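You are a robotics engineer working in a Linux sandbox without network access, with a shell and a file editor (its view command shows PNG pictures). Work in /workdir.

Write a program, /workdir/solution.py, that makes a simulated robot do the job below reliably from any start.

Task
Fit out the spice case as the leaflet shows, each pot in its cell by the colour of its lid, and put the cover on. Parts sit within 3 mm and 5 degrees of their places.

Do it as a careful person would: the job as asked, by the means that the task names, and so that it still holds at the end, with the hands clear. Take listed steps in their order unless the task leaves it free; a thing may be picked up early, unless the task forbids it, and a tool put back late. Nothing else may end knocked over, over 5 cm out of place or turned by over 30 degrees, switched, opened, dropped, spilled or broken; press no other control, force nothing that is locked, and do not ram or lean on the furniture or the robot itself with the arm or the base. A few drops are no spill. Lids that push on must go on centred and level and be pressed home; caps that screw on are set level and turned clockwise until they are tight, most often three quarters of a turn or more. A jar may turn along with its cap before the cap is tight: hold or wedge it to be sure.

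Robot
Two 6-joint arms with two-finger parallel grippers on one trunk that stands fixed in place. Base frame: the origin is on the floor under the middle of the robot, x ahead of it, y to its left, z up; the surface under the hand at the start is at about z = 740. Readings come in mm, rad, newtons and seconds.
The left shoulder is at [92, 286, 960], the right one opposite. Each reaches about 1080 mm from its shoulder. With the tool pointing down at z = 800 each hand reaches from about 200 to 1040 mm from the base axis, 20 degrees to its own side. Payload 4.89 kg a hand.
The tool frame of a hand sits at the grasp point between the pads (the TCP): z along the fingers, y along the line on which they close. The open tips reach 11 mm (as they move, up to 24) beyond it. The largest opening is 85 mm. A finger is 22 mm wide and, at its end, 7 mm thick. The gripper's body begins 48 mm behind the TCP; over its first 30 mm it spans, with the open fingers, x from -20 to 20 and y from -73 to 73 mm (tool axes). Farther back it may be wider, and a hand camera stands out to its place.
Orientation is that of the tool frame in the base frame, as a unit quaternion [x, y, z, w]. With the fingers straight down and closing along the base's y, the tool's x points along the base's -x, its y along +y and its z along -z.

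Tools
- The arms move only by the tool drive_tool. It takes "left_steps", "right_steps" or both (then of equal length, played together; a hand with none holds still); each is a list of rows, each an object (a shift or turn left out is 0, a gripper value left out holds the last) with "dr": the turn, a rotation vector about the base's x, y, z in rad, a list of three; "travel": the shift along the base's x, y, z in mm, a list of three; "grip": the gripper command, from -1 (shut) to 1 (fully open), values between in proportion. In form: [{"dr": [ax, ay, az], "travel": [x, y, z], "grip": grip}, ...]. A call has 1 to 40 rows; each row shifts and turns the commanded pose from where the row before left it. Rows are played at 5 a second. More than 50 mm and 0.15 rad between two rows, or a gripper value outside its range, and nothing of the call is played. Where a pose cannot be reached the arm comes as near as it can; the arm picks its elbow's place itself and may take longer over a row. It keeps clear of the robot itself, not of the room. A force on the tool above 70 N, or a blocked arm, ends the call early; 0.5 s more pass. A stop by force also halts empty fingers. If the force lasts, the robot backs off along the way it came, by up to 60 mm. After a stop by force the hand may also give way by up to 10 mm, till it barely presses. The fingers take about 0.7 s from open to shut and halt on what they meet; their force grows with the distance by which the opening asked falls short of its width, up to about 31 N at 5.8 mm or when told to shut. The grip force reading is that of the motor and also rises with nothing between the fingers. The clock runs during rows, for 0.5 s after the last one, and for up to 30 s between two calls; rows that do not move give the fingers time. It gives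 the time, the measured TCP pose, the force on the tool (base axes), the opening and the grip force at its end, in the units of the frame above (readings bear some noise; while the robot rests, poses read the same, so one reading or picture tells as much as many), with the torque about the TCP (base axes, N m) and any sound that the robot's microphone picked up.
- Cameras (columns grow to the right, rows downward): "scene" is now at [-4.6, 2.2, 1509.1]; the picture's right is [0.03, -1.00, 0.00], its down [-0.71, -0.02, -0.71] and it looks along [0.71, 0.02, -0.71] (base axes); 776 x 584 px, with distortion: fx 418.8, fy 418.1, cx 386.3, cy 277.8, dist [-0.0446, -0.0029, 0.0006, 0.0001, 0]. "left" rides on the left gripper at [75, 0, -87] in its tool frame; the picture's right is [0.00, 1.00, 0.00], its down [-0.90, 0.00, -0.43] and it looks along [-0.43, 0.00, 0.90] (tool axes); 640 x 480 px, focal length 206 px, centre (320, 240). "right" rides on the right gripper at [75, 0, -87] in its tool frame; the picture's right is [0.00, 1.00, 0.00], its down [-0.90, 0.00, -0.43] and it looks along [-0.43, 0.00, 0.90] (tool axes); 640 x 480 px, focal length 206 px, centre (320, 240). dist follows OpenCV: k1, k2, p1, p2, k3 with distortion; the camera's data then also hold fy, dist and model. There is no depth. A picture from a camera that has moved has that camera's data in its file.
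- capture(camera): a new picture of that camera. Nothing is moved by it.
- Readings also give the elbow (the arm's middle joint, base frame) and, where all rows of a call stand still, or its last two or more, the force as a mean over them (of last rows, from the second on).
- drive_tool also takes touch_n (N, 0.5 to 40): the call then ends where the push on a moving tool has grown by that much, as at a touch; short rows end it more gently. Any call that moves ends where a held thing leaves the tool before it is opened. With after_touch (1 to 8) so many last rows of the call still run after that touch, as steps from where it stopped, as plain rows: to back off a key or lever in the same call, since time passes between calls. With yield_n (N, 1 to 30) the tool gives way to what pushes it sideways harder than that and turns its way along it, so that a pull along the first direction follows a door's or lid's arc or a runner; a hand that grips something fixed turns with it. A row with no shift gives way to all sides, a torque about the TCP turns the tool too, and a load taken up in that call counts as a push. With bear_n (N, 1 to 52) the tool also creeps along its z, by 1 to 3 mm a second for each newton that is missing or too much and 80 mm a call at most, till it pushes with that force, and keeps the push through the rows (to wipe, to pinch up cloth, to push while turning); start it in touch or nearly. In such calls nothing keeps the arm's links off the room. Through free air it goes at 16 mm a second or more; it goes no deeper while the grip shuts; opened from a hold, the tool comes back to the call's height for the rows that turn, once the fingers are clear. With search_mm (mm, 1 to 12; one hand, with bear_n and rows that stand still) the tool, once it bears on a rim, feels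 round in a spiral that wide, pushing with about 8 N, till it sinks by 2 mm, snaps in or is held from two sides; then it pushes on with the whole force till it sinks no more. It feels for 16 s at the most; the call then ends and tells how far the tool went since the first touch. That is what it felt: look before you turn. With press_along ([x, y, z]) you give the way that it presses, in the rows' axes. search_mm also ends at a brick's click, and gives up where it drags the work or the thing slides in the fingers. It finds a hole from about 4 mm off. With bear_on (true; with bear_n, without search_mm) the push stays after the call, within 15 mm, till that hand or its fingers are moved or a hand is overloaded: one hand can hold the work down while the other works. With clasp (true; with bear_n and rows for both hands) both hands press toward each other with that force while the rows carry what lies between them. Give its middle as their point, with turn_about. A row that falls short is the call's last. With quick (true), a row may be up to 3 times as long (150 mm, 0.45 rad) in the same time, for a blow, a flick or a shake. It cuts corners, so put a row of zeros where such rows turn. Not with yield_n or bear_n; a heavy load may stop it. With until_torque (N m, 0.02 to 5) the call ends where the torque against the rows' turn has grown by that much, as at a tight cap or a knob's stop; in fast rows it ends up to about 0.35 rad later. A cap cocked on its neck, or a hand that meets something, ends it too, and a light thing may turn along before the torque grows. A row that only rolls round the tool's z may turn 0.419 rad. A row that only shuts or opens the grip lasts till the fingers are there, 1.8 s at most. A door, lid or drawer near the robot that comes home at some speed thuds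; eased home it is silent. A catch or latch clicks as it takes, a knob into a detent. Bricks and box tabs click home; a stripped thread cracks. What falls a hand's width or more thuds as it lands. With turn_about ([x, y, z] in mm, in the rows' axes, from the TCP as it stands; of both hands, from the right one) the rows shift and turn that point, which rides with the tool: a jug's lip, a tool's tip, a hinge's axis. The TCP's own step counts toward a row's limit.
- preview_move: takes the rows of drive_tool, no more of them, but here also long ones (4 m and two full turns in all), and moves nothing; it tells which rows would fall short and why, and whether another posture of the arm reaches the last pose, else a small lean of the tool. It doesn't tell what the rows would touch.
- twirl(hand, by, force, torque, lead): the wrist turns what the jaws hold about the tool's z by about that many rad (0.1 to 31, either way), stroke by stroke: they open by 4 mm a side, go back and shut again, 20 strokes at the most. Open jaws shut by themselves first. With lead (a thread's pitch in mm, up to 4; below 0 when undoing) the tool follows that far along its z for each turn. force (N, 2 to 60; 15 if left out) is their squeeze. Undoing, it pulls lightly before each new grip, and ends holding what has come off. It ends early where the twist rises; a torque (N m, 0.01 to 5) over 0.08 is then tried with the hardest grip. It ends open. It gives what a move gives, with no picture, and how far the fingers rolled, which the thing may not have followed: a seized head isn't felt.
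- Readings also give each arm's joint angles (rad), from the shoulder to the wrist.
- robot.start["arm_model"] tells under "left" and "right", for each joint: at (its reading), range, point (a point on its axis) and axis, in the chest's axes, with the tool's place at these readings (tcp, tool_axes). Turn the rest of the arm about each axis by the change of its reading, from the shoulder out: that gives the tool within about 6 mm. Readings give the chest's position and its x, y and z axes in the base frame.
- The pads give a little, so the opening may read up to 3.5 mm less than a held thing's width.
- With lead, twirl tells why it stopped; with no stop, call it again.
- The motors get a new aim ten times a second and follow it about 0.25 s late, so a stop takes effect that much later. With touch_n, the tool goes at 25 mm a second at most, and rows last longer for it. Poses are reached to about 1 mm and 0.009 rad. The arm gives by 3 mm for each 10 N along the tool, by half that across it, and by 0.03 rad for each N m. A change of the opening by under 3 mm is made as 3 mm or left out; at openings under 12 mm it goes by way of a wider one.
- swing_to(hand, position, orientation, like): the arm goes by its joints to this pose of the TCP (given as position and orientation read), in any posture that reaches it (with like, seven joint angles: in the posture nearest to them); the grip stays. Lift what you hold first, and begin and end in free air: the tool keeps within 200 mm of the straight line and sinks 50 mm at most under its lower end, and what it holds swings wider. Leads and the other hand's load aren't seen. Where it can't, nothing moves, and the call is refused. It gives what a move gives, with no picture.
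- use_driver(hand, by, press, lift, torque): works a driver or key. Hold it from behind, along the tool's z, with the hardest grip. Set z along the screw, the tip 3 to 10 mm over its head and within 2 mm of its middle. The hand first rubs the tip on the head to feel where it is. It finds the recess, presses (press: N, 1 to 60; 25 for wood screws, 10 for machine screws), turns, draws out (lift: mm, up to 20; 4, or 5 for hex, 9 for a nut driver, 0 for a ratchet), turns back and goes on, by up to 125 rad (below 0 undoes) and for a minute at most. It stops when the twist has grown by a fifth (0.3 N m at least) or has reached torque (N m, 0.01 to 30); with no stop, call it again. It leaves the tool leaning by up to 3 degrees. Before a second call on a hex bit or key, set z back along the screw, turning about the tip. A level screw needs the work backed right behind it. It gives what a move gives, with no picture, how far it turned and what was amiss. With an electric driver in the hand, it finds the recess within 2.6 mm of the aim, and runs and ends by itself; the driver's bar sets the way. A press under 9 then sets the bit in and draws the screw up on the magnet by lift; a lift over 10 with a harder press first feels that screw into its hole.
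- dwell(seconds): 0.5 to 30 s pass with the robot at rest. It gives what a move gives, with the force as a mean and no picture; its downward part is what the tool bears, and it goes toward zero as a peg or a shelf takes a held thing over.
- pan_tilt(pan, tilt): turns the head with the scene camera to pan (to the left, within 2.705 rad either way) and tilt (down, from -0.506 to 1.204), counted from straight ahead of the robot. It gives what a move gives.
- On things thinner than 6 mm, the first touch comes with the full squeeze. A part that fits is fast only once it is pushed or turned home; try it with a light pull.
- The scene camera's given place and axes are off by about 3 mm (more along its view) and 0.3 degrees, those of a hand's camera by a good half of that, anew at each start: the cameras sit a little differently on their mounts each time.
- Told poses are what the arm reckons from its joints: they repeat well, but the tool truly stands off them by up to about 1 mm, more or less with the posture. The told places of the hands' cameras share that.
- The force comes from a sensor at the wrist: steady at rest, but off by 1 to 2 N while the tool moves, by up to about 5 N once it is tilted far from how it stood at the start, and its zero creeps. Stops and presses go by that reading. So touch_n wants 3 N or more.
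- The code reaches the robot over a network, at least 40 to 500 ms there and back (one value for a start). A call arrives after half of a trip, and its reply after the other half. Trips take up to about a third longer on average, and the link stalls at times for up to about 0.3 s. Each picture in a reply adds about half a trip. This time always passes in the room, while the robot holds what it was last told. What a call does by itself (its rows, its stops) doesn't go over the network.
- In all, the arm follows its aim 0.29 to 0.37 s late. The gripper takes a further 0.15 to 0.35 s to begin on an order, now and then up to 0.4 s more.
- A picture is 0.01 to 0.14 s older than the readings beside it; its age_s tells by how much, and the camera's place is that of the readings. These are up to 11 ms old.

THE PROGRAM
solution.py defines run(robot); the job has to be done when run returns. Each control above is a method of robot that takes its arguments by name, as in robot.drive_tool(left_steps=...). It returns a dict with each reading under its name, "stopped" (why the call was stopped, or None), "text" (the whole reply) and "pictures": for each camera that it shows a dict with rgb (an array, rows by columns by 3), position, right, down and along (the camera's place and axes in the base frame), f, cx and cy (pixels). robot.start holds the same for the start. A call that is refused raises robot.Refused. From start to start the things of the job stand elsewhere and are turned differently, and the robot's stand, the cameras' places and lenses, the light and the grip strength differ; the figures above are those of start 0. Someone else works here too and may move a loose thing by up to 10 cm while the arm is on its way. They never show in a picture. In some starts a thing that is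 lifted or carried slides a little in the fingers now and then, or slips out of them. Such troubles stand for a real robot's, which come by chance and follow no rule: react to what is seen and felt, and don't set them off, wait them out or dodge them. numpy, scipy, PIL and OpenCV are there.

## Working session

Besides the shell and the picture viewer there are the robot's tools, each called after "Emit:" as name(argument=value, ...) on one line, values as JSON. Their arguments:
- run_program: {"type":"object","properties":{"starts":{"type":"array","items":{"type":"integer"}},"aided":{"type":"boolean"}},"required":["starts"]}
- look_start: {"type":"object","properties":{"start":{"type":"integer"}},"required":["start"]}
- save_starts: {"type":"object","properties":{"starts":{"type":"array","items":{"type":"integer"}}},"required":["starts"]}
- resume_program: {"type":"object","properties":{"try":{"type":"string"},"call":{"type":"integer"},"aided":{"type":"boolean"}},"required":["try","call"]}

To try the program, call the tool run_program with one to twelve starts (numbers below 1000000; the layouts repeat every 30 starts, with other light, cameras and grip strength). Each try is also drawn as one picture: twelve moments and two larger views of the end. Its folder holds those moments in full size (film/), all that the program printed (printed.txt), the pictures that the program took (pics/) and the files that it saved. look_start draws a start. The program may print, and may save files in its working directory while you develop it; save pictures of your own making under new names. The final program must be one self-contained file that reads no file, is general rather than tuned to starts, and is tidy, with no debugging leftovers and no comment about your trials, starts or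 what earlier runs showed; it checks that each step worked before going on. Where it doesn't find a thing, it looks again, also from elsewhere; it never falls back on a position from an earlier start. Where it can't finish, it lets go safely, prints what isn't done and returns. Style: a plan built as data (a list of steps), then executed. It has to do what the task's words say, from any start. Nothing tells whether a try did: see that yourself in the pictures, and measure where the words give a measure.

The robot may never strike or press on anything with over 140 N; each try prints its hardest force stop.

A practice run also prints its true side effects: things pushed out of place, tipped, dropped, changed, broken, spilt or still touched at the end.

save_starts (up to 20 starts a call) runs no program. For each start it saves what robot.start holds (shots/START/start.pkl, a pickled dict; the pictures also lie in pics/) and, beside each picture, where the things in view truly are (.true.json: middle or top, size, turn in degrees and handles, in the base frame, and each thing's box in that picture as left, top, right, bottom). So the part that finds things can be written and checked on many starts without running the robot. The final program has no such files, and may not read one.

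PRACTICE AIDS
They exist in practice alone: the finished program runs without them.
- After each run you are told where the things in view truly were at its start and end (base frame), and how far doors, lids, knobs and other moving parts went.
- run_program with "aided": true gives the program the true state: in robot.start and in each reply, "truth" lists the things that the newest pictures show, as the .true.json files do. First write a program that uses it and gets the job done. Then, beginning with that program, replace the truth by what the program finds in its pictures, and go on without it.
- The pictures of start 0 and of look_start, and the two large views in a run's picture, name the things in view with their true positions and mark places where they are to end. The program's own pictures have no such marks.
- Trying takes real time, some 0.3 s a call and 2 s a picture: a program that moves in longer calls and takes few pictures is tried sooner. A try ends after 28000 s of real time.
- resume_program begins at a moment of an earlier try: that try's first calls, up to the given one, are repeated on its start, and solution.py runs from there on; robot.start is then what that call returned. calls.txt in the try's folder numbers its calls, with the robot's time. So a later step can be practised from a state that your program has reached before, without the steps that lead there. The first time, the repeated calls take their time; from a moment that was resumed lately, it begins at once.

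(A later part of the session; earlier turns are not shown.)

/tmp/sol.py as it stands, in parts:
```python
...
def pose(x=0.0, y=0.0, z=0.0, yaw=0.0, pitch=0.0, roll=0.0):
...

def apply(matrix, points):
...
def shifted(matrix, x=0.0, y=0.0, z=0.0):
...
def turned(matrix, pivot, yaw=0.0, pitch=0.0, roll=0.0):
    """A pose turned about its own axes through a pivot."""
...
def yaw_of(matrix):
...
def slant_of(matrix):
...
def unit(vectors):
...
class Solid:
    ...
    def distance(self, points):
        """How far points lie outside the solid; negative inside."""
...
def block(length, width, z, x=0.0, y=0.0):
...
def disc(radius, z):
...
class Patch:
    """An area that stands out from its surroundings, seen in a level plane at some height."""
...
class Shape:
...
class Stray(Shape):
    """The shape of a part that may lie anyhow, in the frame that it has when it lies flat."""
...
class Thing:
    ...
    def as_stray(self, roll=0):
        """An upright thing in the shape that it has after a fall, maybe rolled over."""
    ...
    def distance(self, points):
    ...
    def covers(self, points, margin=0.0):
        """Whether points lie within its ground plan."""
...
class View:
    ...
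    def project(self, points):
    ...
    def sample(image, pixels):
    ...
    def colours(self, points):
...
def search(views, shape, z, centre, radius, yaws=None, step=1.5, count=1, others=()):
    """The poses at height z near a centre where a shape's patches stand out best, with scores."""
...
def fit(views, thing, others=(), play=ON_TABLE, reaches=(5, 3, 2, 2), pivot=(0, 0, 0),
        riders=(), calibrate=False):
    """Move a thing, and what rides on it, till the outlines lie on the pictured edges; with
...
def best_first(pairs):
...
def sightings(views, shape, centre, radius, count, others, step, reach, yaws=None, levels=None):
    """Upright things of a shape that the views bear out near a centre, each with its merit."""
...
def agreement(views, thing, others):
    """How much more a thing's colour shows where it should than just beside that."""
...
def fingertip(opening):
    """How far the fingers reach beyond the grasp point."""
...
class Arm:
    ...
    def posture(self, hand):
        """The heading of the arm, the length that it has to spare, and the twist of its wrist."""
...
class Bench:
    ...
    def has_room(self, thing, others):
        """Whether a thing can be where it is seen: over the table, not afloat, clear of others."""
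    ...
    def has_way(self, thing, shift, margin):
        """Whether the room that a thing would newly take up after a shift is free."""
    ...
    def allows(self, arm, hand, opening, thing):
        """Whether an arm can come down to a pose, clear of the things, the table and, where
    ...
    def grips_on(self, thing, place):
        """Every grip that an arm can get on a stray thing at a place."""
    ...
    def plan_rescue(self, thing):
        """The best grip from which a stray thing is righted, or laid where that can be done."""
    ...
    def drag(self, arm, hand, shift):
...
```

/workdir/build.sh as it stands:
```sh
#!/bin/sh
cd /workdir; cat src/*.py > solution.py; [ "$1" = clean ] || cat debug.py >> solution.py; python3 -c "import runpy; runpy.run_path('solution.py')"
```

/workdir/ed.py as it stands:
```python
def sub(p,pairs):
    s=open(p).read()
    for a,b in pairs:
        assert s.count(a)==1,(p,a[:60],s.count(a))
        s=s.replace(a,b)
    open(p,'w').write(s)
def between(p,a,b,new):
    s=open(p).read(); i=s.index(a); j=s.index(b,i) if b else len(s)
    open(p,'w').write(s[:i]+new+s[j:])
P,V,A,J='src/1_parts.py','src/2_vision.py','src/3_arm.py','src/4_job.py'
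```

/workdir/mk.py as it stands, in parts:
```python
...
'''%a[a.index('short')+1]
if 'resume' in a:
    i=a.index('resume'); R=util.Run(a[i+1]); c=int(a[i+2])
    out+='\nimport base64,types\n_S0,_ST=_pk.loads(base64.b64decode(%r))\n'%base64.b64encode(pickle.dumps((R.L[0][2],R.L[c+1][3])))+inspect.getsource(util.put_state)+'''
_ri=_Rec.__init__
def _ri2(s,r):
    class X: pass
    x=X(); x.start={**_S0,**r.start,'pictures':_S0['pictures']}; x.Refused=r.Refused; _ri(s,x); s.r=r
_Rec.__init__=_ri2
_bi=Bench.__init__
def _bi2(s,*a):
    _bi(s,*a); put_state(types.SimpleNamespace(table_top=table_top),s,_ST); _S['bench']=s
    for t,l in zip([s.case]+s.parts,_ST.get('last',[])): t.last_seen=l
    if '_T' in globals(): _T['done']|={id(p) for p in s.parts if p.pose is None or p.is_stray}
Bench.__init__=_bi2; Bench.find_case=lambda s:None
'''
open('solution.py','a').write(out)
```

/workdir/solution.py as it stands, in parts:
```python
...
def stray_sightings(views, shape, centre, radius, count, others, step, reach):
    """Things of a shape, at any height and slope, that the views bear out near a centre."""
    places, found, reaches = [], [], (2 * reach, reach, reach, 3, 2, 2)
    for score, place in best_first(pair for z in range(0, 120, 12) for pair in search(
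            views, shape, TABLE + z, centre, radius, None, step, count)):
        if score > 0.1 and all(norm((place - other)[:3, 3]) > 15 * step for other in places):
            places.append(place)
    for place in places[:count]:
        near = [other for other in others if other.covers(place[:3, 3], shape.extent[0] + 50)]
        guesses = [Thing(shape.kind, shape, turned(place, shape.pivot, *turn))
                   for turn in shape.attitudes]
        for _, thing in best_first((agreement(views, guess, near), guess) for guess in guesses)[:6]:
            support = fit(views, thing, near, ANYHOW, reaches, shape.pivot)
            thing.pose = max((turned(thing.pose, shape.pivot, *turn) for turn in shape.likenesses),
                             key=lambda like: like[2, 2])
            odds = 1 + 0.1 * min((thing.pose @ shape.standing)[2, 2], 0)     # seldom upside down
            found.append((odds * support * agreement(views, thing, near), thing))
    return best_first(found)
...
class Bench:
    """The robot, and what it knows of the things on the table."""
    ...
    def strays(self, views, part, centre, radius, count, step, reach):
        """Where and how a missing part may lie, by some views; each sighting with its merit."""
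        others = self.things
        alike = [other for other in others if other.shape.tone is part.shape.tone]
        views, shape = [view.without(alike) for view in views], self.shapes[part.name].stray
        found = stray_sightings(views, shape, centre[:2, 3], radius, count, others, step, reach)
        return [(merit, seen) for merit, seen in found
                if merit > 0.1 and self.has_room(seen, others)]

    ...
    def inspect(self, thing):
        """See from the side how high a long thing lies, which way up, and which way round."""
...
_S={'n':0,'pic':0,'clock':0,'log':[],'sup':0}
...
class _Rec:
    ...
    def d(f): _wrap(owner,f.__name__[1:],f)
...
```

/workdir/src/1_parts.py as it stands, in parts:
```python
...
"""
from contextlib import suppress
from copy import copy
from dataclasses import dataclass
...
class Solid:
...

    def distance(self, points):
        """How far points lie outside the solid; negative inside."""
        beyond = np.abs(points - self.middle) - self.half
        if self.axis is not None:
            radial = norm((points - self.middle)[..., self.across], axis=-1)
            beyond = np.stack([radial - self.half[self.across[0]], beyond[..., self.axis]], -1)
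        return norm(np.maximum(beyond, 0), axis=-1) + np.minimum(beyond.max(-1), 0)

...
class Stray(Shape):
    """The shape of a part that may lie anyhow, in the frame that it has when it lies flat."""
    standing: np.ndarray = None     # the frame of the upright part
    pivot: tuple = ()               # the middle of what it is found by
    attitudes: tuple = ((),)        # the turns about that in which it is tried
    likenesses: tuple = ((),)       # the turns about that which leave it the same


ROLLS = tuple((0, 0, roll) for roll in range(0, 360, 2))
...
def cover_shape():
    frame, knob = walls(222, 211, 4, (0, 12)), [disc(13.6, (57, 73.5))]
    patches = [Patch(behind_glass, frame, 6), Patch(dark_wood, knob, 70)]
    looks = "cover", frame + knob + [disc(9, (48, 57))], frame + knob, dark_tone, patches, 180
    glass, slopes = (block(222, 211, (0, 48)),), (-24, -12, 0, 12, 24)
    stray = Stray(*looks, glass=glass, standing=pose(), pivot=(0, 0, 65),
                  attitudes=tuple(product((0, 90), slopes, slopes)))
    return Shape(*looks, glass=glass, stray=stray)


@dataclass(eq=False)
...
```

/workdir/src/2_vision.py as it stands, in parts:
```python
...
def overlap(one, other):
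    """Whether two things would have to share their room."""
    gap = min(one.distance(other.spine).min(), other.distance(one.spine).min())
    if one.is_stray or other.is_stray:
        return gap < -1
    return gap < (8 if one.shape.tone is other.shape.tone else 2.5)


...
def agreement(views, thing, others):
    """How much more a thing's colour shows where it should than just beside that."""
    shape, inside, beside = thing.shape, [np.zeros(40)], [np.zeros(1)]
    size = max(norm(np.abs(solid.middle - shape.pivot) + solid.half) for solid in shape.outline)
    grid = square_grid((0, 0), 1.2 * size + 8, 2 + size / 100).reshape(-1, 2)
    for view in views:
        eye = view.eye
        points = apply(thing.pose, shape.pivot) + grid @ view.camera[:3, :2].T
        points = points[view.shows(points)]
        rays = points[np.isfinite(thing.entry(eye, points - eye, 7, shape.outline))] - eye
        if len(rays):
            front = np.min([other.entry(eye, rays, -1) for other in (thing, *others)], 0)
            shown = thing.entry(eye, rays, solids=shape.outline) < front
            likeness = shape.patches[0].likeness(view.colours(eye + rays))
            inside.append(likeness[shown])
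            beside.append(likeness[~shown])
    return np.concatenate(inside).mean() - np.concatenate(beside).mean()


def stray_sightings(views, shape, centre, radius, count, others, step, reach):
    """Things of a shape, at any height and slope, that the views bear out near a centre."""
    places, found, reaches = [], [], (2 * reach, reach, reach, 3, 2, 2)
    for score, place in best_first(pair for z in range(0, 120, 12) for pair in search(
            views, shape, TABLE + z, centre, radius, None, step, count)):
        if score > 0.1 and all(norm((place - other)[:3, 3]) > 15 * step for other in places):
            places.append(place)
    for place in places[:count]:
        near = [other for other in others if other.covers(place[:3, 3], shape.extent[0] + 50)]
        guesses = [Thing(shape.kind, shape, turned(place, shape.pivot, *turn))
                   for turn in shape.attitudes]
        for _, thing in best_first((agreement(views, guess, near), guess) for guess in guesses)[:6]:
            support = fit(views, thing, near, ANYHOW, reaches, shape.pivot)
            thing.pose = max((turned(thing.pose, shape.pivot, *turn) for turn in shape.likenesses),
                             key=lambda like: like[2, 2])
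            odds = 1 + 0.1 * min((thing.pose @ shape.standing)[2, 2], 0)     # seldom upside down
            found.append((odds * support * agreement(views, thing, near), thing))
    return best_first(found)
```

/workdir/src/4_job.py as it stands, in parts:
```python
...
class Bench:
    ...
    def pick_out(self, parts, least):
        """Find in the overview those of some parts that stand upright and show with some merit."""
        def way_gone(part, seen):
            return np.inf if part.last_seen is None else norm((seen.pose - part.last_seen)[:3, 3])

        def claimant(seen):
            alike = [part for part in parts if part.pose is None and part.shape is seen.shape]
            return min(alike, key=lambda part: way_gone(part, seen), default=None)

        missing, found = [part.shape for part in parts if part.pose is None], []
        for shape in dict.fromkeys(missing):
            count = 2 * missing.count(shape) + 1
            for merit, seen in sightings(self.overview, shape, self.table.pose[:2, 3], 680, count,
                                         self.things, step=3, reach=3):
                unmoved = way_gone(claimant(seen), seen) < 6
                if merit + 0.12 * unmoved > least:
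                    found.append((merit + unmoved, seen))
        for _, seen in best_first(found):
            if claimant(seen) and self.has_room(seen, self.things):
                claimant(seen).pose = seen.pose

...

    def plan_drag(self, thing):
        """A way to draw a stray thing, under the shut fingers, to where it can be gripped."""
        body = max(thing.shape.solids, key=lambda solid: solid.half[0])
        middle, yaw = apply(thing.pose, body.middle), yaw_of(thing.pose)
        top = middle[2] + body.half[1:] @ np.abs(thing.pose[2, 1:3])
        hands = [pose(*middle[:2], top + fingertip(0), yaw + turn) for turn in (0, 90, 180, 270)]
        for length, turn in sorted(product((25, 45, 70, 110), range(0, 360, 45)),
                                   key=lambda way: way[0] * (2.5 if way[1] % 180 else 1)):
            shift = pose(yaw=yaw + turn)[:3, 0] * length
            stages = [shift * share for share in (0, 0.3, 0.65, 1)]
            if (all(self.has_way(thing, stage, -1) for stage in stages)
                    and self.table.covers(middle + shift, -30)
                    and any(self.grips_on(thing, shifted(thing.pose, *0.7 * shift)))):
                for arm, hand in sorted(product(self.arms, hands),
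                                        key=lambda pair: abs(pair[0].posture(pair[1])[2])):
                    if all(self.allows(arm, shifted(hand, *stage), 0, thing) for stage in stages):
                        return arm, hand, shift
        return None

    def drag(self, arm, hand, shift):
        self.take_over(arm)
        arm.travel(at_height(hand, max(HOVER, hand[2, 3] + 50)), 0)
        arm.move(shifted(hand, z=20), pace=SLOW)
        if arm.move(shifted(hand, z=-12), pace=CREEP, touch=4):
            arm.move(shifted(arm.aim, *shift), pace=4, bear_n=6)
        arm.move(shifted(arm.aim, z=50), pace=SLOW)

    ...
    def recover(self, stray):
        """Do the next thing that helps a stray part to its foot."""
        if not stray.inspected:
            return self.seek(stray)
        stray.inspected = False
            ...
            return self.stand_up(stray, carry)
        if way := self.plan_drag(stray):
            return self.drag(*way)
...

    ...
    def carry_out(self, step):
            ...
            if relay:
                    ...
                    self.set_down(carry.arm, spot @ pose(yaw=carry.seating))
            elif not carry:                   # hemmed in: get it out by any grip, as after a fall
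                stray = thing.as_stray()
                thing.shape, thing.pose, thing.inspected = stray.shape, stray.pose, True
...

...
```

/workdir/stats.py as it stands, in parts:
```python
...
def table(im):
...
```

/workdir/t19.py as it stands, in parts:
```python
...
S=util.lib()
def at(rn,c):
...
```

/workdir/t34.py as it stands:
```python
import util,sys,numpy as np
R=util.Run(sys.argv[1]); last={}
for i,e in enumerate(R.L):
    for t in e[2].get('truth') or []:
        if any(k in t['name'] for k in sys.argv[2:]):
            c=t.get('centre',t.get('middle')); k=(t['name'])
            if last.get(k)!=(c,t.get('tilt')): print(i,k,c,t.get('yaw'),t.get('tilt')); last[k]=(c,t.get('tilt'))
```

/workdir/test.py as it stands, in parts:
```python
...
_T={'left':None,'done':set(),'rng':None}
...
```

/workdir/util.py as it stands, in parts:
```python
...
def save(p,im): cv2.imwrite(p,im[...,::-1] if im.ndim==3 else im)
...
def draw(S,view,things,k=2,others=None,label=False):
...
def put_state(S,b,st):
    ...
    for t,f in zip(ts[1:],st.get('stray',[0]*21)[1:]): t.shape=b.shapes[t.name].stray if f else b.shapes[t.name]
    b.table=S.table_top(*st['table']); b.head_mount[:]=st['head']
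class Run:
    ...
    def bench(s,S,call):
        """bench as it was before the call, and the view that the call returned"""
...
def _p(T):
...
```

```bash
cd /workdir && cat > /tmp/e.py <<'E'
from ed import *
between(J,"    def plan_drag(self, thing):","    def drag(self",'''    def drags(self, thing):
        """The ways in which a stray thing can be drawn along under the shut fingers."""
        body = max(thing.shape.solids, key=lambda solid: solid.half[0])
        middle, yaw = apply(thing.pose, body.middle), yaw_of(thing.pose)
        top = middle[2] + body.half[1:] @ np.abs(thing.pose[2, 1:3])
        hands = [pose(*middle[:2], top, pitch=lean) @ pose(z=fingertip(0), yaw=yaw + turn)
                 for lean, turn in product((0, -12), (0, 90, 180, 270))]
        holds = sorted(product(self.arms, hands),
                       key=lambda pair: abs(pair[0].posture(pair[1])[2]) + 10 * slant_of(pair[1]))
        for length, turn in sorted(product((25, 45, 70, 110, 190), range(0, 360, 45)),
                                   key=lambda way: way[0] * (2.5 if way[1] % 180 else 1)):
            shift = pose(yaw=yaw + turn)[:3, 0] * length
            stages = [shift * share for share in np.linspace(0, 1, 3 + length // 40)]
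            if (self.table.covers(middle + shift, -30)
                    and all(self.has_way(thing, stage, -1) for stage in stages)):
                for arm, hand in holds:
                    if all(self.allows(arm, shifted(hand, *stage), 0, thing) for stage in stages):
                        yield arm, hand, shift
                        break

    def plan_drag(self, thing, legs):
        """The first of so many drags that bring a stray thing to where it can be gripped."""
        start = thing.pose
        for arm, hand, shift in self.drags(thing):
            thing.pose = end = shifted(start, *shift - 10 * unit(shift))
            helps = self.plan_drag(thing, legs - 1) if legs > 1 else any(self.grips_on(thing, end))
            thing.pose = start
            if helps:
                return arm, hand, shift
        return None

''')
sub(J,[("if way := self.plan_drag(stray):","if way := self.plan_drag(stray, 1) or self.plan_drag(stray, 2):"),
("            elif not carry:                   # hemmed in: get it out by any grip, as after a fall\n","            elif not carry or len(thing.misses) > 1:      # get it out as after a fall\n"),
])
E
PYTHONPATH=. python3 /tmp/e.py; cat > t39.py <<'E'
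import sys,time,numpy as np
from t19 import at,S,_p
for a in sys.argv[1:]:
    rn,c=a.rsplit(':',1); R,b=at(rn,int(c))
    for p in b.parts:
        if p.is_stray and p.pose is not None:
          for dx in (0,25) if '30' in rn else (0,):
            p.pose=S.shifted(p.pose,dx)
            t=time.time(); print(a,p.name,_p(p.pose)); c=b.plan_rescue(p)
            if c: print('    ',c.arm.side,_p(c.pick),'%.1f'%c.cost,_p(c.spot))
            for legs in 1,2:
                w=b.plan_drag(p,legs)
                if w: print('    drag',legs,w[0].side,_p(w[1]),w[2]); break
            print('    %.1fs'%(time.time()-t))
E
python3 t39.py 26:30:256 26:31:293 26:35:161 26:35:117; grep -a -A22 "survey cpu" runs/026_start34/printed.txt | grep -a "short divider" | sed -n 7,16p | cut -c1-170; python3 t34.py 26:34 short | tail -3
```

```text
26:30:256 long divider (971.58 292.38 740.00 | 73.82 0.0 0.0)
     left (-60.00 0.00 24.38 | 180.00 0.0 0.0) -15.3 None
    drag 1 left (975.23 289.88 771.48 | -16.52 -11.5 3.4) [ 6.96 24.01  0.  ]
    0.5s
26:30:256 long divider (996.58 292.38 740.00 | 73.82 0.0 0.0)
    2.7s
26:31:293 short divider (624.01 -317.89 740.00 | 19.25 0.0 0.0)
    drag 1 right (621.04 -309.39 772.00 | 19.25 0.0 0.0) [-23.6   -8.24   0.  ]
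    0.5s
26:35:161 long divider (972.01 188.92 771.73 | -90.12 -0.2 21.9)
    drag 1 left (957.18 188.94 802.63 | -0.12 -12.0 0.0) [ -0.09 -45.    -0.  ]
    0.6s
26:35:117 long divider (965.12 188.50 756.22 | -89.58 -0.1 -43.8)
    drag 1 left (956.41 188.49 797.93 | -89.59 -0.1 12.0) [  0.33 -45.    -0.  ]
    0.5s
[c232 p83 t599]      short divider (651.27 -495.62 757.48 | 80.06 -0.0 0.0) [0.16, 0.14, 0.11, 0.09, 0.06]
[c232 p83 t599]      short divider (611.10 -539.50 757.65 | 79.94 -0.0 0.0) [0.16, 0.14, 0.11, 0.09, 0.06]
[c232 p83 t599]      short divider (896.47 135.89 737.50 | 97.88 -0.0 -0.0) [0.16, 0.14, 0.11, 0.09, 0.06]
[c232 p83 t599] STEP short divider (-53.00 18.75 8.00 | 90.00 0.0 0.0)
[c236 p85 t611]   ! confirm the short divider is not where it was sup 0.34
[c236 p85 t611]   ! carry_out the short divider is not where it was sup 0.34
Trouble with the short divider: the short divider is not where it was.
[c272 p101 t752]      short divider (651.61 -495.65 757.41 | 80.18 0.0 0.0) [0.16, 0.13, 0.08, 0.06, 0.06]
[c272 p101 t752]      short divider (614.63 -521.75 757.73 | 80.01 -0.0 0.0) [0.16, 0.13, 0.08, 0.06, 0.06]
[c272 p101 t752]      short divider (895.77 130.12 738.33 | 97.37 -0.0 -0.0) [0.16, 0.13, 0.08, 0.06, 0.06]
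351 short divider [612.0, -453.0, 786.0] -108.0 0
351 short divider [620.0, -490.0, 776.0] -100.0 0
351 short divider [652.0, -496.0, 776.0] -100.0 0
```

```bash
cd /workdir && rm -f /tmp/m.png; cat > t40.py <<'E'
import sys,time,numpy as np,util
from t19 import at,S,_p
R,b=at('26:34',225)
for p in b.parts:
    if 'short' in p.name and p.pose is not None and p.pose[0,3]<640: p.pose=None
sh=b.shapes['short divider']; part=[p for p in b.parts if p.pose is None][0]
for cs in (195,197,199),(221,223,225):
    vs=[R.bench(S,c)[2] for c in cs]
    T=[S.Thing('short divider',sh,S.pose(612,-453,768,-108)),S.Thing('short divider',sh,S.pose(620,-490,758,-100))]
    for t in T:
        s=S.fit(vs,t,b.things,reaches=(5,3,2,2)); print('upright',_p(t.pose),'%.2f'%s,[('%.2f'%a,_p(p)) for a,p in S.search(vs,sh,t.pose[2,3],t.pose[:2,3],4,[S.yaw_of(t.pose)])])
        for turn in 0,180:
            f=S.Thing(t.name,sh,t.pose@S.pose(yaw=turn)).as_stray(); s=S.fit(vs,f,b.things,S.ANYHOW,(3,2,2),f.shape.pivot); print('   flat',_p(f.pose@f.shape.standing),'%.2f %.2f'%(s,S.agreement(vs,f,b.things)))
    for m,t in S.sightings(vs,sh,(620,-460),110,4,b.things,2,5,None,(740,758,768))[:5]: print('  sight %.2f'%m,_p(t.pose))
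util.save('/tmp/m.png',np.hstack([util.draw(S,v,T,k=1) for v in vs]))
E
python3 t40.py
```

```text
upright (611.25 -452.95 768.05 | -108.32 -0.0 -0.0) 0.84 [('0.62', '(611.25 -451.45 768.05 | -108.32 0.0 0.0)')]
   flat (610.79 -452.88 768.23 | -108.32 -0.2 -0.8) 0.82 0.50
   flat (610.79 -452.88 768.23 | 71.68 0.2 0.8) 0.82 0.50
upright (619.89 -490.06 758.26 | -100.08 -0.0 -0.0) 0.88 [('0.34', '(619.89 -491.56 758.26 | -100.08 0.0 0.0)')]
   flat (618.71 -489.86 758.42 | -100.07 -0.0 -1.9) 0.89 0.24
   flat (618.71 -489.86 758.42 | 79.93 0.0 1.9) 0.89 0.24
  sight 0.48 (611.24 -452.99 768.06 | 71.68 -0.0 0.0)
  sight 0.39 (609.93 -450.45 758.39 | 71.65 -0.0 0.0)
  sight 0.25 (616.61 -508.48 758.32 | 79.98 -0.0 0.0)
  sight 0.20 (614.61 -424.01 740.17 | 71.52 0.0 0.0)
  sight 0.18 (632.06 -390.18 767.99 | 71.62 0.0 0.0)
upright (611.16 -453.15 768.14 | -108.29 0.0 -0.0) 0.84 [('0.57', '(611.16 -451.65 768.14 | -108.29 0.0 0.0)')]
   flat (611.46 -453.34 768.31 | -108.30 -0.3 0.5) 0.89 0.53
   flat (611.46 -453.34 768.31 | 71.70 0.3 -0.5) 0.89 0.53
upright (619.91 -490.02 758.21 | -100.13 0.0 -0.0) 0.84 [('0.25', '(619.91 -493.02 758.21 | -100.13 0.0 0.0)')]
   flat (618.36 -489.51 758.51 | -100.13 -0.2 -2.6) 0.86 0.21
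   flat (618.36 -489.51 758.51 | 79.87 0.2 2.6) 0.86 0.21
  sight 0.45 (611.16 -453.15 768.16 | 71.71 -0.0 0.0)
  sight 0.40 (609.62 -452.50 757.78 | 71.67 -0.0 0.0)
  sight 0.23 (606.90 -453.11 740.85 | 71.75 0.0 0.0)
  sight 0.20 (617.04 -505.91 758.34 | 79.90 -0.0 0.0)
  sight 0.17 (629.81 -391.81 757.88 | 71.55 -0.0 0.0)
```

View /tmp/m.png

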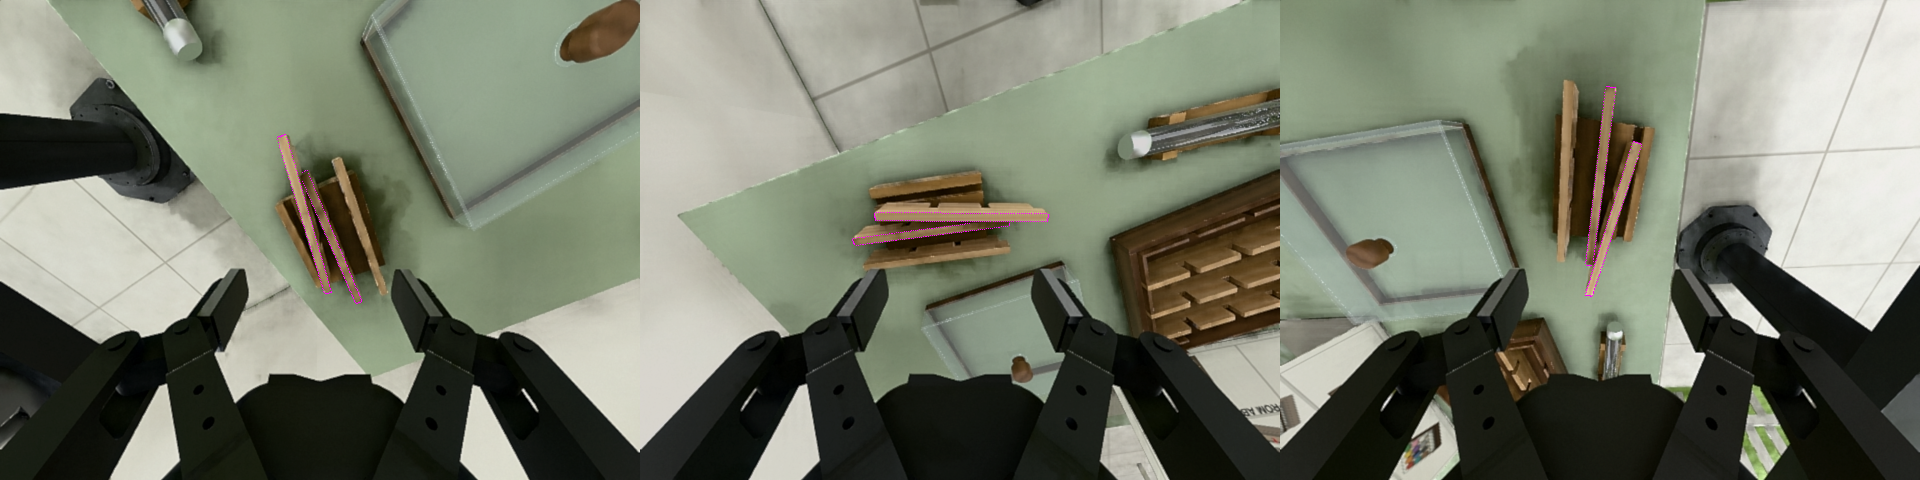

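```bash
cd /workdir && cat > /tmp/e.py <<'E'
from ed import *
sub(J,[('''        missing, found = [part.shape for part in parts if part.pose is None], []
        for shape in dict.fromkeys(missing):
            count = 2 * missing.count(shape) + 1
            for merit, seen in sightings(self.overview, shape, self.table.pose[:2, 3], 680, count,
                                         self.things, step=3, reach=3):
''','''        missing, found = [part for part in parts if part.pose is None], []
        searches = [(shape, self.table.pose, 680, 2 * count + 1, None)
                    for shape, count in Counter(part.shape for part in missing).items()]
        searches += [(part.shape, part.last_seen, 2, 1, [yaw_of(part.last_seen)])
                     for part in missing if part.last_seen is not None]
        for shape, centre, radius, count, yaws in searches:
            for merit, seen in sightings(self.overview, shape, centre[:2, 3], radius, count,
                                         self.things, step=3, reach=3, yaws=yaws):
''')])
sub(P,[("from contextlib import suppress\n","from collections import Counter\nfrom contextlib import suppress\n"),
('''    looks = "cover", frame + knob + [disc(9, (48, 57))], frame + knob, dark_tone, patches, 180
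    glass, slopes = (block(222, 211, (0, 48)),), (-24, -12, 0, 12, 24)
    stray = Stray(*looks, glass=glass, standing=pose(), pivot=(0, 0, 65),
                  attitudes=tuple(product((0, 90), slopes, slopes)))
    return Shape(*looks, glass=glass, stray=stray)
''','''    looks = "cover", frame + knob + [disc(9, (48, 57))], frame + knob, dark_tone
    glass, slopes = (block(222, 211, (0, 48)),), range(-36, 37, 6)
    stray = Stray(*looks, [Patch(dark_wood, [disc(15, (57, 73.5))], 65)], 0, glass=glass,
                  standing=pose(), pivot=(0, 0, 65), colour=behind_glass,
                  attitudes=tuple(product(range(0, 180, 5), slopes, slopes)))
    return Shape(*looks, patches, 180, glass=glass, stray=stray)
'''),
("    likenesses: tuple = ((),)       # the turns about that which leave it the same\n",
 "    likenesses: tuple = ((),)       # the turns about that which leave it the same\n    colour: object = None           # what its outline is filled with, if unlike its first patch\n"),
('''    def distance(self, points):
        local, solids = apply(inv(self.pose), points), (*self.shape.solids, *self.shape.glass)
''','''    def distance(self, points, glazed=True):
        local = apply(inv(self.pose), points)
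        solids = (*self.shape.solids, *(self.shape.glass if glazed else ()))
'''),
])
sub(V,[('''    gap = min(one.distance(other.spine).min(), other.distance(one.spine).min())
    if one.is_stray or other.is_stray:
        return gap < -1
''','''    upright = not (one.is_stray or other.is_stray)
    gap = min(one.distance(other.spine, upright).min(), other.distance(one.spine, upright).min())
    if not upright:
        return gap < -1
'''),
("likeness = shape.patches[0].likeness(view.colours(eye + rays))","likeness = (shape.colour or shape.patches[0].likeness)(view.colours(eye + rays))"),
('''def stray_sightings(''','''def shortlist(views, shape, place, count=64):
    """The attitudes at a place in which a thing's colour stands out best along its ground plan."""
    poses = np.array([turned(place, shape.pivot, *turn) for turn in shape.attitudes])
    if len(poses) <= count:
        return poses
    points, marks = shape.footprint @ poses[:, :3, :3].swapaxes(1, 2) + poses[:, None, :3, 3], 0
    for view in views:
        likeness = np.float32(shape.colour(view.rgb))
        contrast = (cv2.blur(likeness, (5, 5)) - cv2.blur(likeness, (35, 35))) * view.clear
        marks = marks + view.sample(contrast, view.project(points)).mean(1)
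    return poses[np.argsort(-marks)[:count]]


def stray_sightings('''),
('''        guesses = [Thing(shape.kind, shape, turned(place, shape.pivot, *turn))
                   for turn in shape.attitudes]
''','''        guesses = [Thing(shape.kind, shape, guess) for guess in shortlist(views, shape, place)]
'''),
])
E
PYTHONPATH=. python3 /tmp/e.py; rm -f /tmp/m.png; cat > t41.py <<'E'
import sys,time,numpy as np,util
from t19 import at,S,_p
rn,c=sys.argv[1].rsplit(':',1); c=int(c)
R,b=at(rn,c); p=b.parts[-1]; p.pose=None; sh=b.shapes['cover'].stray
vs=[R.bench(S,k)[2] for k in (c-4,c-2,c)]
print([('%.2f'%a,q[:3,3].round()) for a,q in S.best_first(pr for z in range(-24,120,12) for pr in S.search(vs,sh,740+z,p.last_seen[:2,3],110,None,2.5,3))[:6]])
t=time.time(); r=S.stray_sightings(vs,sh,p.last_seen[:2,3],110,3,b.things,2.5,5); print('%.0fs'%(time.time()-t))
for m,t in r[:7]: print('%.2f'%m,_p(t.pose),b.has_room(t,b.things),'%.2f'%S.agreement(vs,t,b.things))
util.save('/tmp/m.png',np.hstack([util.draw(S,v,[r[0][1]],k=1,others=b.things) for v in vs]))
E
python3 t41.py 26:32:739
```

```text
Traceback (most recent call last):
  File "/workdir/t41.py", line 6, in <module>
    print([('%.2f'%a,q[:3,3].round()) for a,q in S.best_first(pr for z in range(-24,120,12) for pr in S.search(vs,sh,740+z,p.last_seen[:2,3],110,None,2.5,3))[:6]])
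                                                 ~~~~~~~~~~~~^^^^^^^^^^^^^^^^^^^^^^^^^^^^^^^^^^^^^^^^^^^^^^^^^^^^^^^^^^^^^^^^^^^^^^^^^^^^^^^^^^^^^^^^^^^^^^^^
  File "/tmp/sol.py", line 748, in best_first
    return sorted(pairs, key=lambda pair: -pair[0])
  File "/workdir/t41.py", line 6, in <genexpr>
    print([('%.2f'%a,q[:3,3].round()) for a,q in S.best_first(pr for z in range(-24,120,12) for pr in S.search(vs,sh,740+z,p.last_seen[:2,3],110,None,2.5,3))[:6]])
                                                                                                                           ~~~~~~~~~~~^^^^^^
TypeError: 'NoneType' object is not subscriptable
```

View /tmp/m.png

```text
The path /tmp/m.png does not exist. Please provide a valid path.
```

```bash
cd /workdir && python3 - <<'E'
from ed import *
sub('util.py',[("    b.table=S.table_top","    for t,l in zip(ts,st.get('last',[])): t.last_seen=l\n    b.table=S.table_top")])
E
python3 t41.py 26:32:739
```

```text
[('0.77', array([ 622., -248.,  788.])), ('0.69', array([ 622., -251.,  776.])), ('0.52', array([ 619., -256.,  764.])), ('0.41', array([ 619., -243.,  800.])), ('0.33', array([689., -96., 752.])), ('0.32', array([667., -78., 824.]))]
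12s
0.11 (621.08 -228.85 784.34 | 143.89 -10.5 -12.5) True 0.25
0.10 (621.14 -228.76 784.18 | 143.88 -10.4 -12.4) True 0.25
0.10 (621.11 -228.80 784.15 | 143.87 -10.4 -12.4) True 0.25
0.10 (622.08 -227.21 785.79 | 144.77 -10.6 -13.2) True 0.23
0.07 (620.12 -227.50 786.71 | 143.01 -11.7 -12.9) True 0.24
0.05 (620.40 -225.07 793.53 | 50.54 -16.9 10.8) True 0.18
0.01 (655.06 -104.75 761.85 | 159.72 -27.3 19.7) True 0.07
```

View /tmp/m.png

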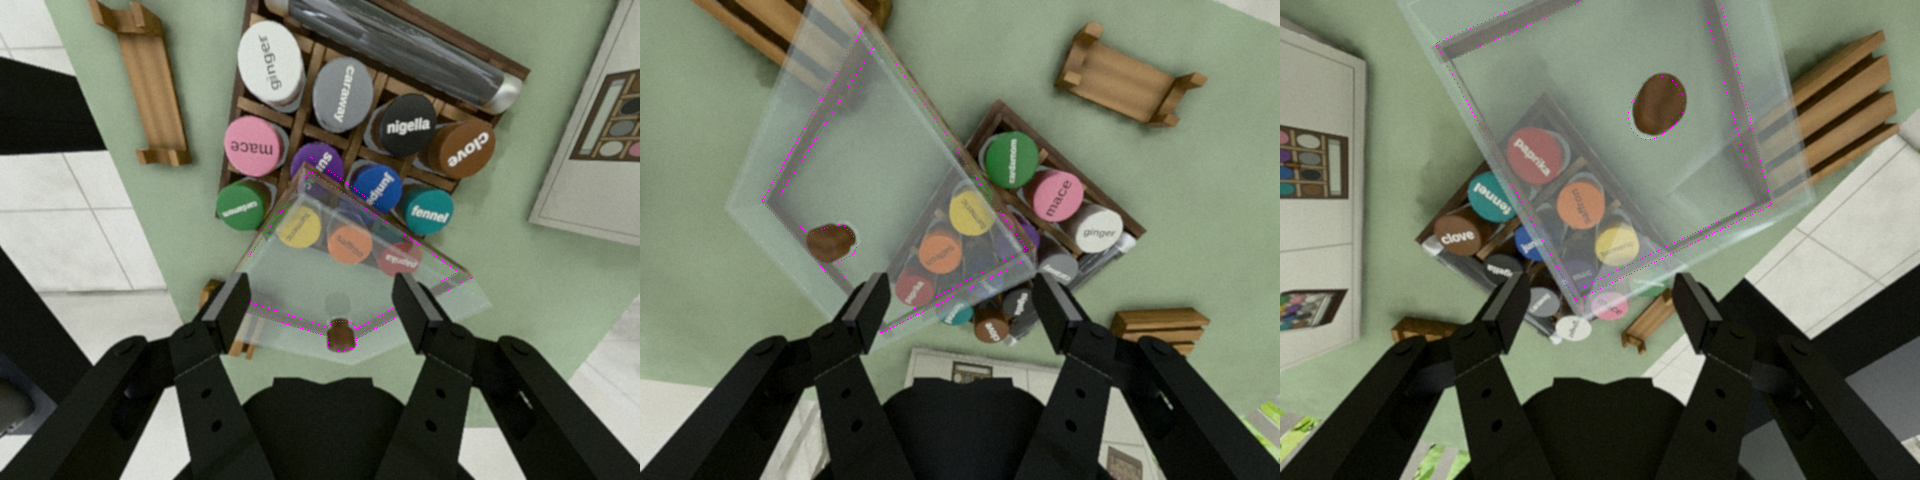

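```bash
cd /workdir && cat > /tmp/e.py <<'E'
from ed import *
sub(P,[("standing=pose(), pivot=(0, 0, 65), colour=behind_glass,","weight=6, standing=pose(), pivot=(0, 0, 65), colour=behind_glass,")])
sub(V,[("found.append((odds * support * agreement(views, thing, near), thing))","found.append((shape.weight * odds * support * agreement(views, thing, near), thing))")])
sub(J,[("alike = [other for other in others if other.shape.tone","alike = [other for other in others[1:] if other.shape.tone")])
between('mk.py',"if 'resume' in a:","open('solution.py','a')","""if 'resume' in a:
    D=[]
    for x in a[a.index('resume')+1:]:
        r,c=x.rsplit(':',1); R=util.Run(r); c=int(c); D.append((R.L[c][2]['left_position']+R.L[c][2]['right_position'],R.L[0][2],R.L[c+1][3]))
    out+='\\nimport base64,types\\n_D=_pk.loads(base64.b64decode(%r))\\n_MORE=%s\\n'%(base64.b64encode(pickle.dumps(D)),a[a.index('steps')+1] if 'steps' in a else 99)+inspect.getsource(util.put_state)+'''
_ri=_Rec.__init__
def _ri2(s,r):
    global _ST
    _,_S0,_ST=min(_D,key=lambda d:norm(np.subtract(d[0],list(r.start['left_position'])+list(r.start['right_position']))))
    class X: pass
    x=X(); x.start={**_S0,**r.start,'pictures':_S0['pictures']}; x.Refused=r.Refused; _ri(s,x); s.r=r
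_Rec.__init__=_ri2
_bi=Bench.__init__
def _bi2(s,*a):
    _bi(s,*a); put_state(types.SimpleNamespace(table_top=table_top),s,_ST); _S['bench']=s; _S['n0']=sum(p.fitted for p in s.parts)
    if '_T' in globals(): _T['done']|={id(p) for p in s.parts if p.pose is None or p.is_stray}
Bench.__init__=_bi2; Bench.find_case=lambda s:None
_st2=Bench.see_through
Bench.see_through=lambda s,step: sum(p.fitted for p in s.parts)<_S['n0']+_MORE and _st2(s,step)
'''
""")
E
PYTHONPATH=. python3 /tmp/e.py; sed -i "s/^_P=.*/_P={'divider':0,'pot':0,'tube':0,'cover':0}/" test.py; python3 mk.py test 1 all steps 1 resume 26:30:228 26:31:265 26:32:717 26:33:716 26:34:177 26:35:73; ls -la solution.py
```

```text
-rw-r--r-- 1 agent agent 221649 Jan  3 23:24 solution.py
```

Emit:
resume_program(try="026_start35", call=73, aided=true)

```text
start 35: the program ran to its end; ended at 410 s after 77 calls; force stops 0; side effects: none; picture: runs/027_start35/film.png
truly, at the start (base frame, mm): spice case middle [848.0, -110.0, 766.0], turned 22.0 degrees; long divider middle [926.0, 188.0, 776.0], turned -89.0 degrees; long divider middle [958.0, 188.0, 776.0], turned -89.0 degrees; long divider middle [990.0, 189.0, 776.0], turned -89.0 degrees; short divider middle [692.0, -424.0, 776.0], turned -88.0 degrees; short divider middle [724.0, -423.0, 776.0], turned -88.0 degrees; short divider middle [756.0, -421.0, 776.0], turned -88.0 degrees; paprika pot middle [836.0, 157.0, 773.0], turned -100.0 degrees; saffron pot middle [829.0, 330.0, 773.0], turned 129.0 degrees; turmeric pot middle [618.0, 142.0, 773.0], turned -153.0 degrees; cardamom pot middle [622.0, 332.0, 773.0], turned 91.0 degrees; fennel pot middle [619.0, 242.0, 773.0], turned -67.0 degrees; juniper pot middle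 [694.0, 74.0, 773.0], turned -94.0 degrees; sumac pot middle [710.0, 252.0, 773.0], turned -91.0 degrees; mace pot middle [748.0, 397.0, 773.0], turned -77.0 degrees; clove pot middle [625.0, 58.0, 773.0], turned -20.0 degrees
truly, at the end (base frame, mm): spice case middle [848.0, -110.0, 766.0], turned 22.0 degrees; long divider middle [830.0, -66.0, 766.0], turned 22.0 degrees; long divider middle [849.0, -115.0, 766.0], turned 22.0 degrees; long divider middle [992.0, 189.0, 776.0], turned -89.0 degrees; short divider middle [692.0, -424.0, 776.0], turned -88.0 degrees; short divider middle [724.0, -423.0, 776.0], turned -88.0 degrees; short divider middle [756.0, -421.0, 776.0], turned -88.0 degrees; paprika pot middle [836.0, 157.0, 773.0], turned -100.0 degrees; saffron pot middle [829.0, 330.0, 773.0], turned 129.0 degrees; turmeric pot middle [618.0, 142.0, 773.0], turned -153.0 degrees; cardamom pot middle [622.0, 332.0, 773.0], turned 91.0 degrees; fennel pot middle [619.0, 242.0, 773.0], turned -67.0 degrees; juniper pot middle [694.0, 74.0, 773.0], turned -94.0 degrees; sumac pot middle [710.0, 252.0, 773.0], turned -91.0 degrees; mace pot middle [748.0, 397.0, 773.0], turned -77.0 degrees; clove pot middle [625.0, 58.0, 773.0], turned -20.0 degrees
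```

Emit:
resume_program(try="026_start34", call=177, aided=true)

```text
start 34: the program ran to its end; ended at 1033 s after 206 calls; force stops 0; side effects: none; picture: runs/028_start34/film.png
truly, at the start (base frame, mm): spice case middle [807.0, -152.0, 766.0], turned 99.0 degrees; long divider middle [832.0, 104.0, 776.0], turned -82.0 degrees; long divider middle [863.0, 108.0, 776.0], turned -82.0 degrees; long divider middle [895.0, 113.0, 776.0], turned -82.0 degrees; short divider middle [589.0, -485.0, 776.0], turned -100.0 degrees; short divider middle [620.0, -490.0, 776.0], turned -100.0 degrees; short divider middle [652.0, -496.0, 776.0], turned -100.0 degrees; paprika pot middle [761.0, 88.0, 773.0], turned -127.0 degrees; saffron pot middle [773.0, 294.0, 773.0], turned -77.0 degrees; turmeric pot middle [592.0, 114.0, 773.0], turned -88.0 degrees; cardamom pot middle [584.0, 325.0, 773.0], turned 14.0 degrees; fennel pot middle [573.0, 216.0, 773.0], turned -84.0 degrees; juniper pot middle [652.0, 26.0, 773.0], turned -8.0 degrees; sumac pot middle [661.0, 216.0, 773.0], turned -82.0 degrees; mace pot middle [669.0, 299.0, 773.0], turned 130.0 degrees; clove pot middle [556.0, -4.0, 773.0], turned 84.0 degrees
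truly, at the end (base frame, mm): spice case middle [808.0, -152.0, 766.0], turned 99.0 degrees; long divider middle [761.0, -159.0, 766.0], turned -81.0 degrees; long divider middle [813.0, -152.0, 766.0], turned -81.0 degrees; long divider middle [866.0, -143.0, 766.0], turned 99.0 degrees; short divider middle [798.0, -207.0, 766.0], turned -171.0 degrees; short divider middle [620.0, -491.0, 776.0], turned -100.0 degrees; short divider middle [652.0, -496.0, 776.0], turned -100.0 degrees; paprika pot middle [761.0, 88.0, 773.0], turned -127.0 degrees; saffron pot middle [773.0, 294.0, 773.0], turned -77.0 degrees; turmeric pot middle [592.0, 114.0, 773.0], turned -88.0 degrees; cardamom pot middle [584.0, 325.0, 773.0], turned 14.0 degrees; fennel pot middle [573.0, 216.0, 773.0], turned -84.0 degrees; juniper pot middle [652.0, 26.0, 773.0], turned -8.0 degrees; sumac pot middle [661.0, 216.0, 773.0], turned -82.0 degrees; mace pot middle [669.0, 299.0, 773.0], turned 130.0 degrees; clove pot middle [556.0, -4.0, 773.0], turned 84.0 degrees
```

Emit:
resume_program(try="026_start32", call=717, aided=true)

```text
start 32: the program ran to its end; ended at 1731 s after 58 calls; force stops 0; side effects: none; picture: runs/029_start32/film.png
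truly, at the start (base frame, mm): spice case middle [634.0, -86.0, 766.0], turned 159.0 degrees; long divider middle [699.0, 190.0, 776.0], turned -72.0 degrees; long divider middle [729.0, 200.0, 776.0], turned -72.0 degrees; long divider middle [759.0, 210.0, 776.0], turned -72.0 degrees; short divider middle [433.0, -311.0, 776.0], turned -112.0 degrees; short divider middle [463.0, -324.0, 776.0], turned -112.0 degrees; short divider middle [493.0, -336.0, 776.0], turned -112.0 degrees; paprika pot middle [605.0, 211.0, 773.0], turned -177.0 degrees; saffron pot middle [731.0, 457.0, 773.0], turned 40.0 degrees; turmeric pot middle [445.0, 234.0, 773.0], turned -122.0 degrees; cardamom pot middle [609.0, 426.0, 773.0], turned -73.0 degrees; fennel pot middle [419.0, 337.0, 773.0], turned 21.0 degrees; juniper pot middle [510.0, 113.0, 773.0], turned -104.0 degrees; sumac pot middle [520.0, 285.0, 773.0], turned -90.0 degrees; mace pot middle [515.0, 349.0, 773.0], turned -107.0 degrees; clove pot middle [429.0, 141.0, 773.0], turned -119.0 degrees
truly, at the end (base frame, mm): spice case middle [634.0, -86.0, 766.0], turned 159.0 degrees; long divider middle [617.0, -130.0, 766.0], turned -21.0 degrees; long divider middle [655.0, -31.0, 766.0], turned -21.0 degrees; long divider middle [636.0, -81.0, 766.0], turned -21.0 degrees; short divider middle [677.0, -122.0, 766.0], turned -111.0 degrees; short divider middle [628.0, -103.0, 766.0], turned -111.0 degrees; short divider middle [578.0, -84.0, 766.0], turned -111.0 degrees; paprika pot middle [682.0, -182.0, 781.0], turned 160.0 degrees; saffron pot middle [632.0, -164.0, 781.0], turned -41.0 degrees; turmeric pot middle [584.0, -145.0, 781.0], turned -129.0 degrees; cardamom pot middle [534.0, -126.0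, 781.0], turned -163.0 degrees; fennel pot middle [701.0, -135.0, 781.0], turned -15.0 degrees; juniper pot middle [652.0, -114.0, 781.0], turned -125.0 degrees; sumac pot middle [602.0, -96.0, 781.0], turned -128.0 degrees; mace pot middle [553.0, -78.0, 781.0], turned 173.0 degrees; clove pot middle [720.0, -84.0, 781.0], turned -140.0 degrees
```

```bash
cd /workdir && for r in 27 28 29; do python3 sum.py $r | grep -v '^   \.\.$' | grep -v "Not done" | cut -c1-170; done; grep -a -A5 "survey cpu" runs/028_start34/printed.txt | grep -a "short divider" | cut -c1-150
```

```text
== 027_start35
c16 long divider 
  c20 TEXT drag left (969.38 188.99 800.00 | -89.65 -0.1 12.0) [-0.28 45.    0.  ]  
  c Trouble with the long divider: the left arm fell short of its aim.  
  c47 STRAYS long divider [970. 189.]  []  
c47 long divider  L(tilt 20,0) gap-0.2 seat[0.3 -0.1 0.8|0.4 0.0 s1.00]
  c77 END real 277 cpu 78 seated 1 [c77 p28 t410] END r
== 028_start34
  c22 STRAYS short divider [ 648. -397.]  []  
  c28 STRAYS short divider [ 611. -450.] 0.19 (630.04 -441.33 750.11 | 71.61 0.9 -29.8) [0.15]  
  c35 STRAYS short divider [879. 126.] 0.15 (884.64 115.73 735.48 | 98.13 -0.1 -21.8) [0.13]  
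c35 short divider 
  c Trouble with the short divider: the short divider is not where it was.  
  c61 STRAYS short divider [899. 113.] 0.12 (890.23 122.78 739.53 | 98.09 -2.0 -34.7) [0.12, 0.1]  
  c68 STRAYS short divider [ 610. -450.]  []  
c68 short divider 
  c Trouble with the short divider: the short divider is not where it was.  
  c95 STRAYS short divider [898. 119.] 0.12 (870.84 105.03 737.69 | -81.68 -0.3 -29.7) [0.11, 0.1]  
  c102 STRAYS short divider [ 611. -451.] 0.11 (612.82 -497.45 751.13 | 71.67 -0.0 -32.5) []  
c102 short divider 
  c Trouble with the short divider: the short divider is not where it was.  
  c129 STRAYS short divider [898. 114.] 0.16 (889.37 115.89 737.78 | 98.10 -2.4 -31.3) [0.13, 0.13, 0.11]  
  c136 STRAYS short divider [ 609. -457.] 0.22 (611.64 -447.57 789.79 | -110.39 10.7 -174.0) [0.12]  
  c136 FALLEN short divider (610.85 -443.66 771.79 | -110.39 10.7 -84.0) None  
c136 short divider  R(tilt 0,-90) relay gap-1.5
  c154 STRAYS short divider [ 562. -152.] 0.70 (569.08 -169.74 743.79 | 66.46 0.1 -91.8) [0.7, 0.69, 0.46, 0.42]  
   .. R
  c160 TEXT hand over  
   .. relay gap-0.5 R gap-0.0 seat[-0.1 0.1 1.1|-0.1 -0.0 s1.00]
  c206 END real 680 cpu 175 seated 1 [c206 p73 t1033] END
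== 029_start32
  c22 STRAYS cover [ 604. -151.] 0.69 (620.77 -228.77 784.23 | 143.95 -10.4 -12.5) [0.67, 0.66, 0.63, 0.39]  
  c28 STRAYS cover [ 621. -229.] 0.87 (620.11 -230.21 785.43 | 144.87 -10.8 -13.5) [0.87, 0.87, 0.34, 0.32]  
  c28 FALLEN cover (620.11 -230.21 785.43 | 144.87 -10.8 -13.5) None  
c28 cover  R relay gap0.7 R c50 held[-3.9 0.4 2.2|-0.1 0.1] gap-0.3 seat[-0.5 -0.2 -0.0|-0.1 -0.1 s0.80]
  c The case is fitted out and covered.  
  c58 END real 167 cpu 38 seated 1 [c58 p18 t1731] END 
[c35 p16 t520]      short divider (651.37 -495.87 757.32 | 80.06 -0.0 -0.0) []
[c35 p16 t520]      short divider (620.00 -490.35 757.57 | 79.91 -0.0 0.0) []
[c35 p16 t520]      short divider (899.07 112.81 737.84 | 97.33 -0.0 -0.0) []
[c68 p31 t633]      short divider (651.41 -495.80 757.22 | 80.09 -0.0 0.0) [0.14]
[c68 p31 t633]      short divider (619.98 -490.28 757.54 | 79.94 -0.0 0.0) [0.14]
[c68 p31 t633]      short divider (898.44 118.74 737.68 | 97.60 -0.0 -0.0) [0.14]
[c102 p46 t748]      short divider (651.48 -495.62 757.73 | 80.16 0.0 0.0) [0.11]
[c102 p46 t748]      short divider (620.20 -489.79 758.01 | 79.95 0.0 0.0) [0.11]
[c102 p46 t748]      short divider (897.66 113.92 738.55 | 97.16 -0.0 -0.0) [0.11]
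[c136 p61 t863]      short divider (651.47 -496.04 757.07 | 79.99 -0.0 0.0) [0.16]
[c136 p61 t863]      short divider (619.80 -490.48 757.65 | 79.88 -0.0 0.0) [0.16]
[c136 p61 t863]     FALLEN short divider (610.85 -443.66 771.79 | -110.39 10.7 -84.0) None
```

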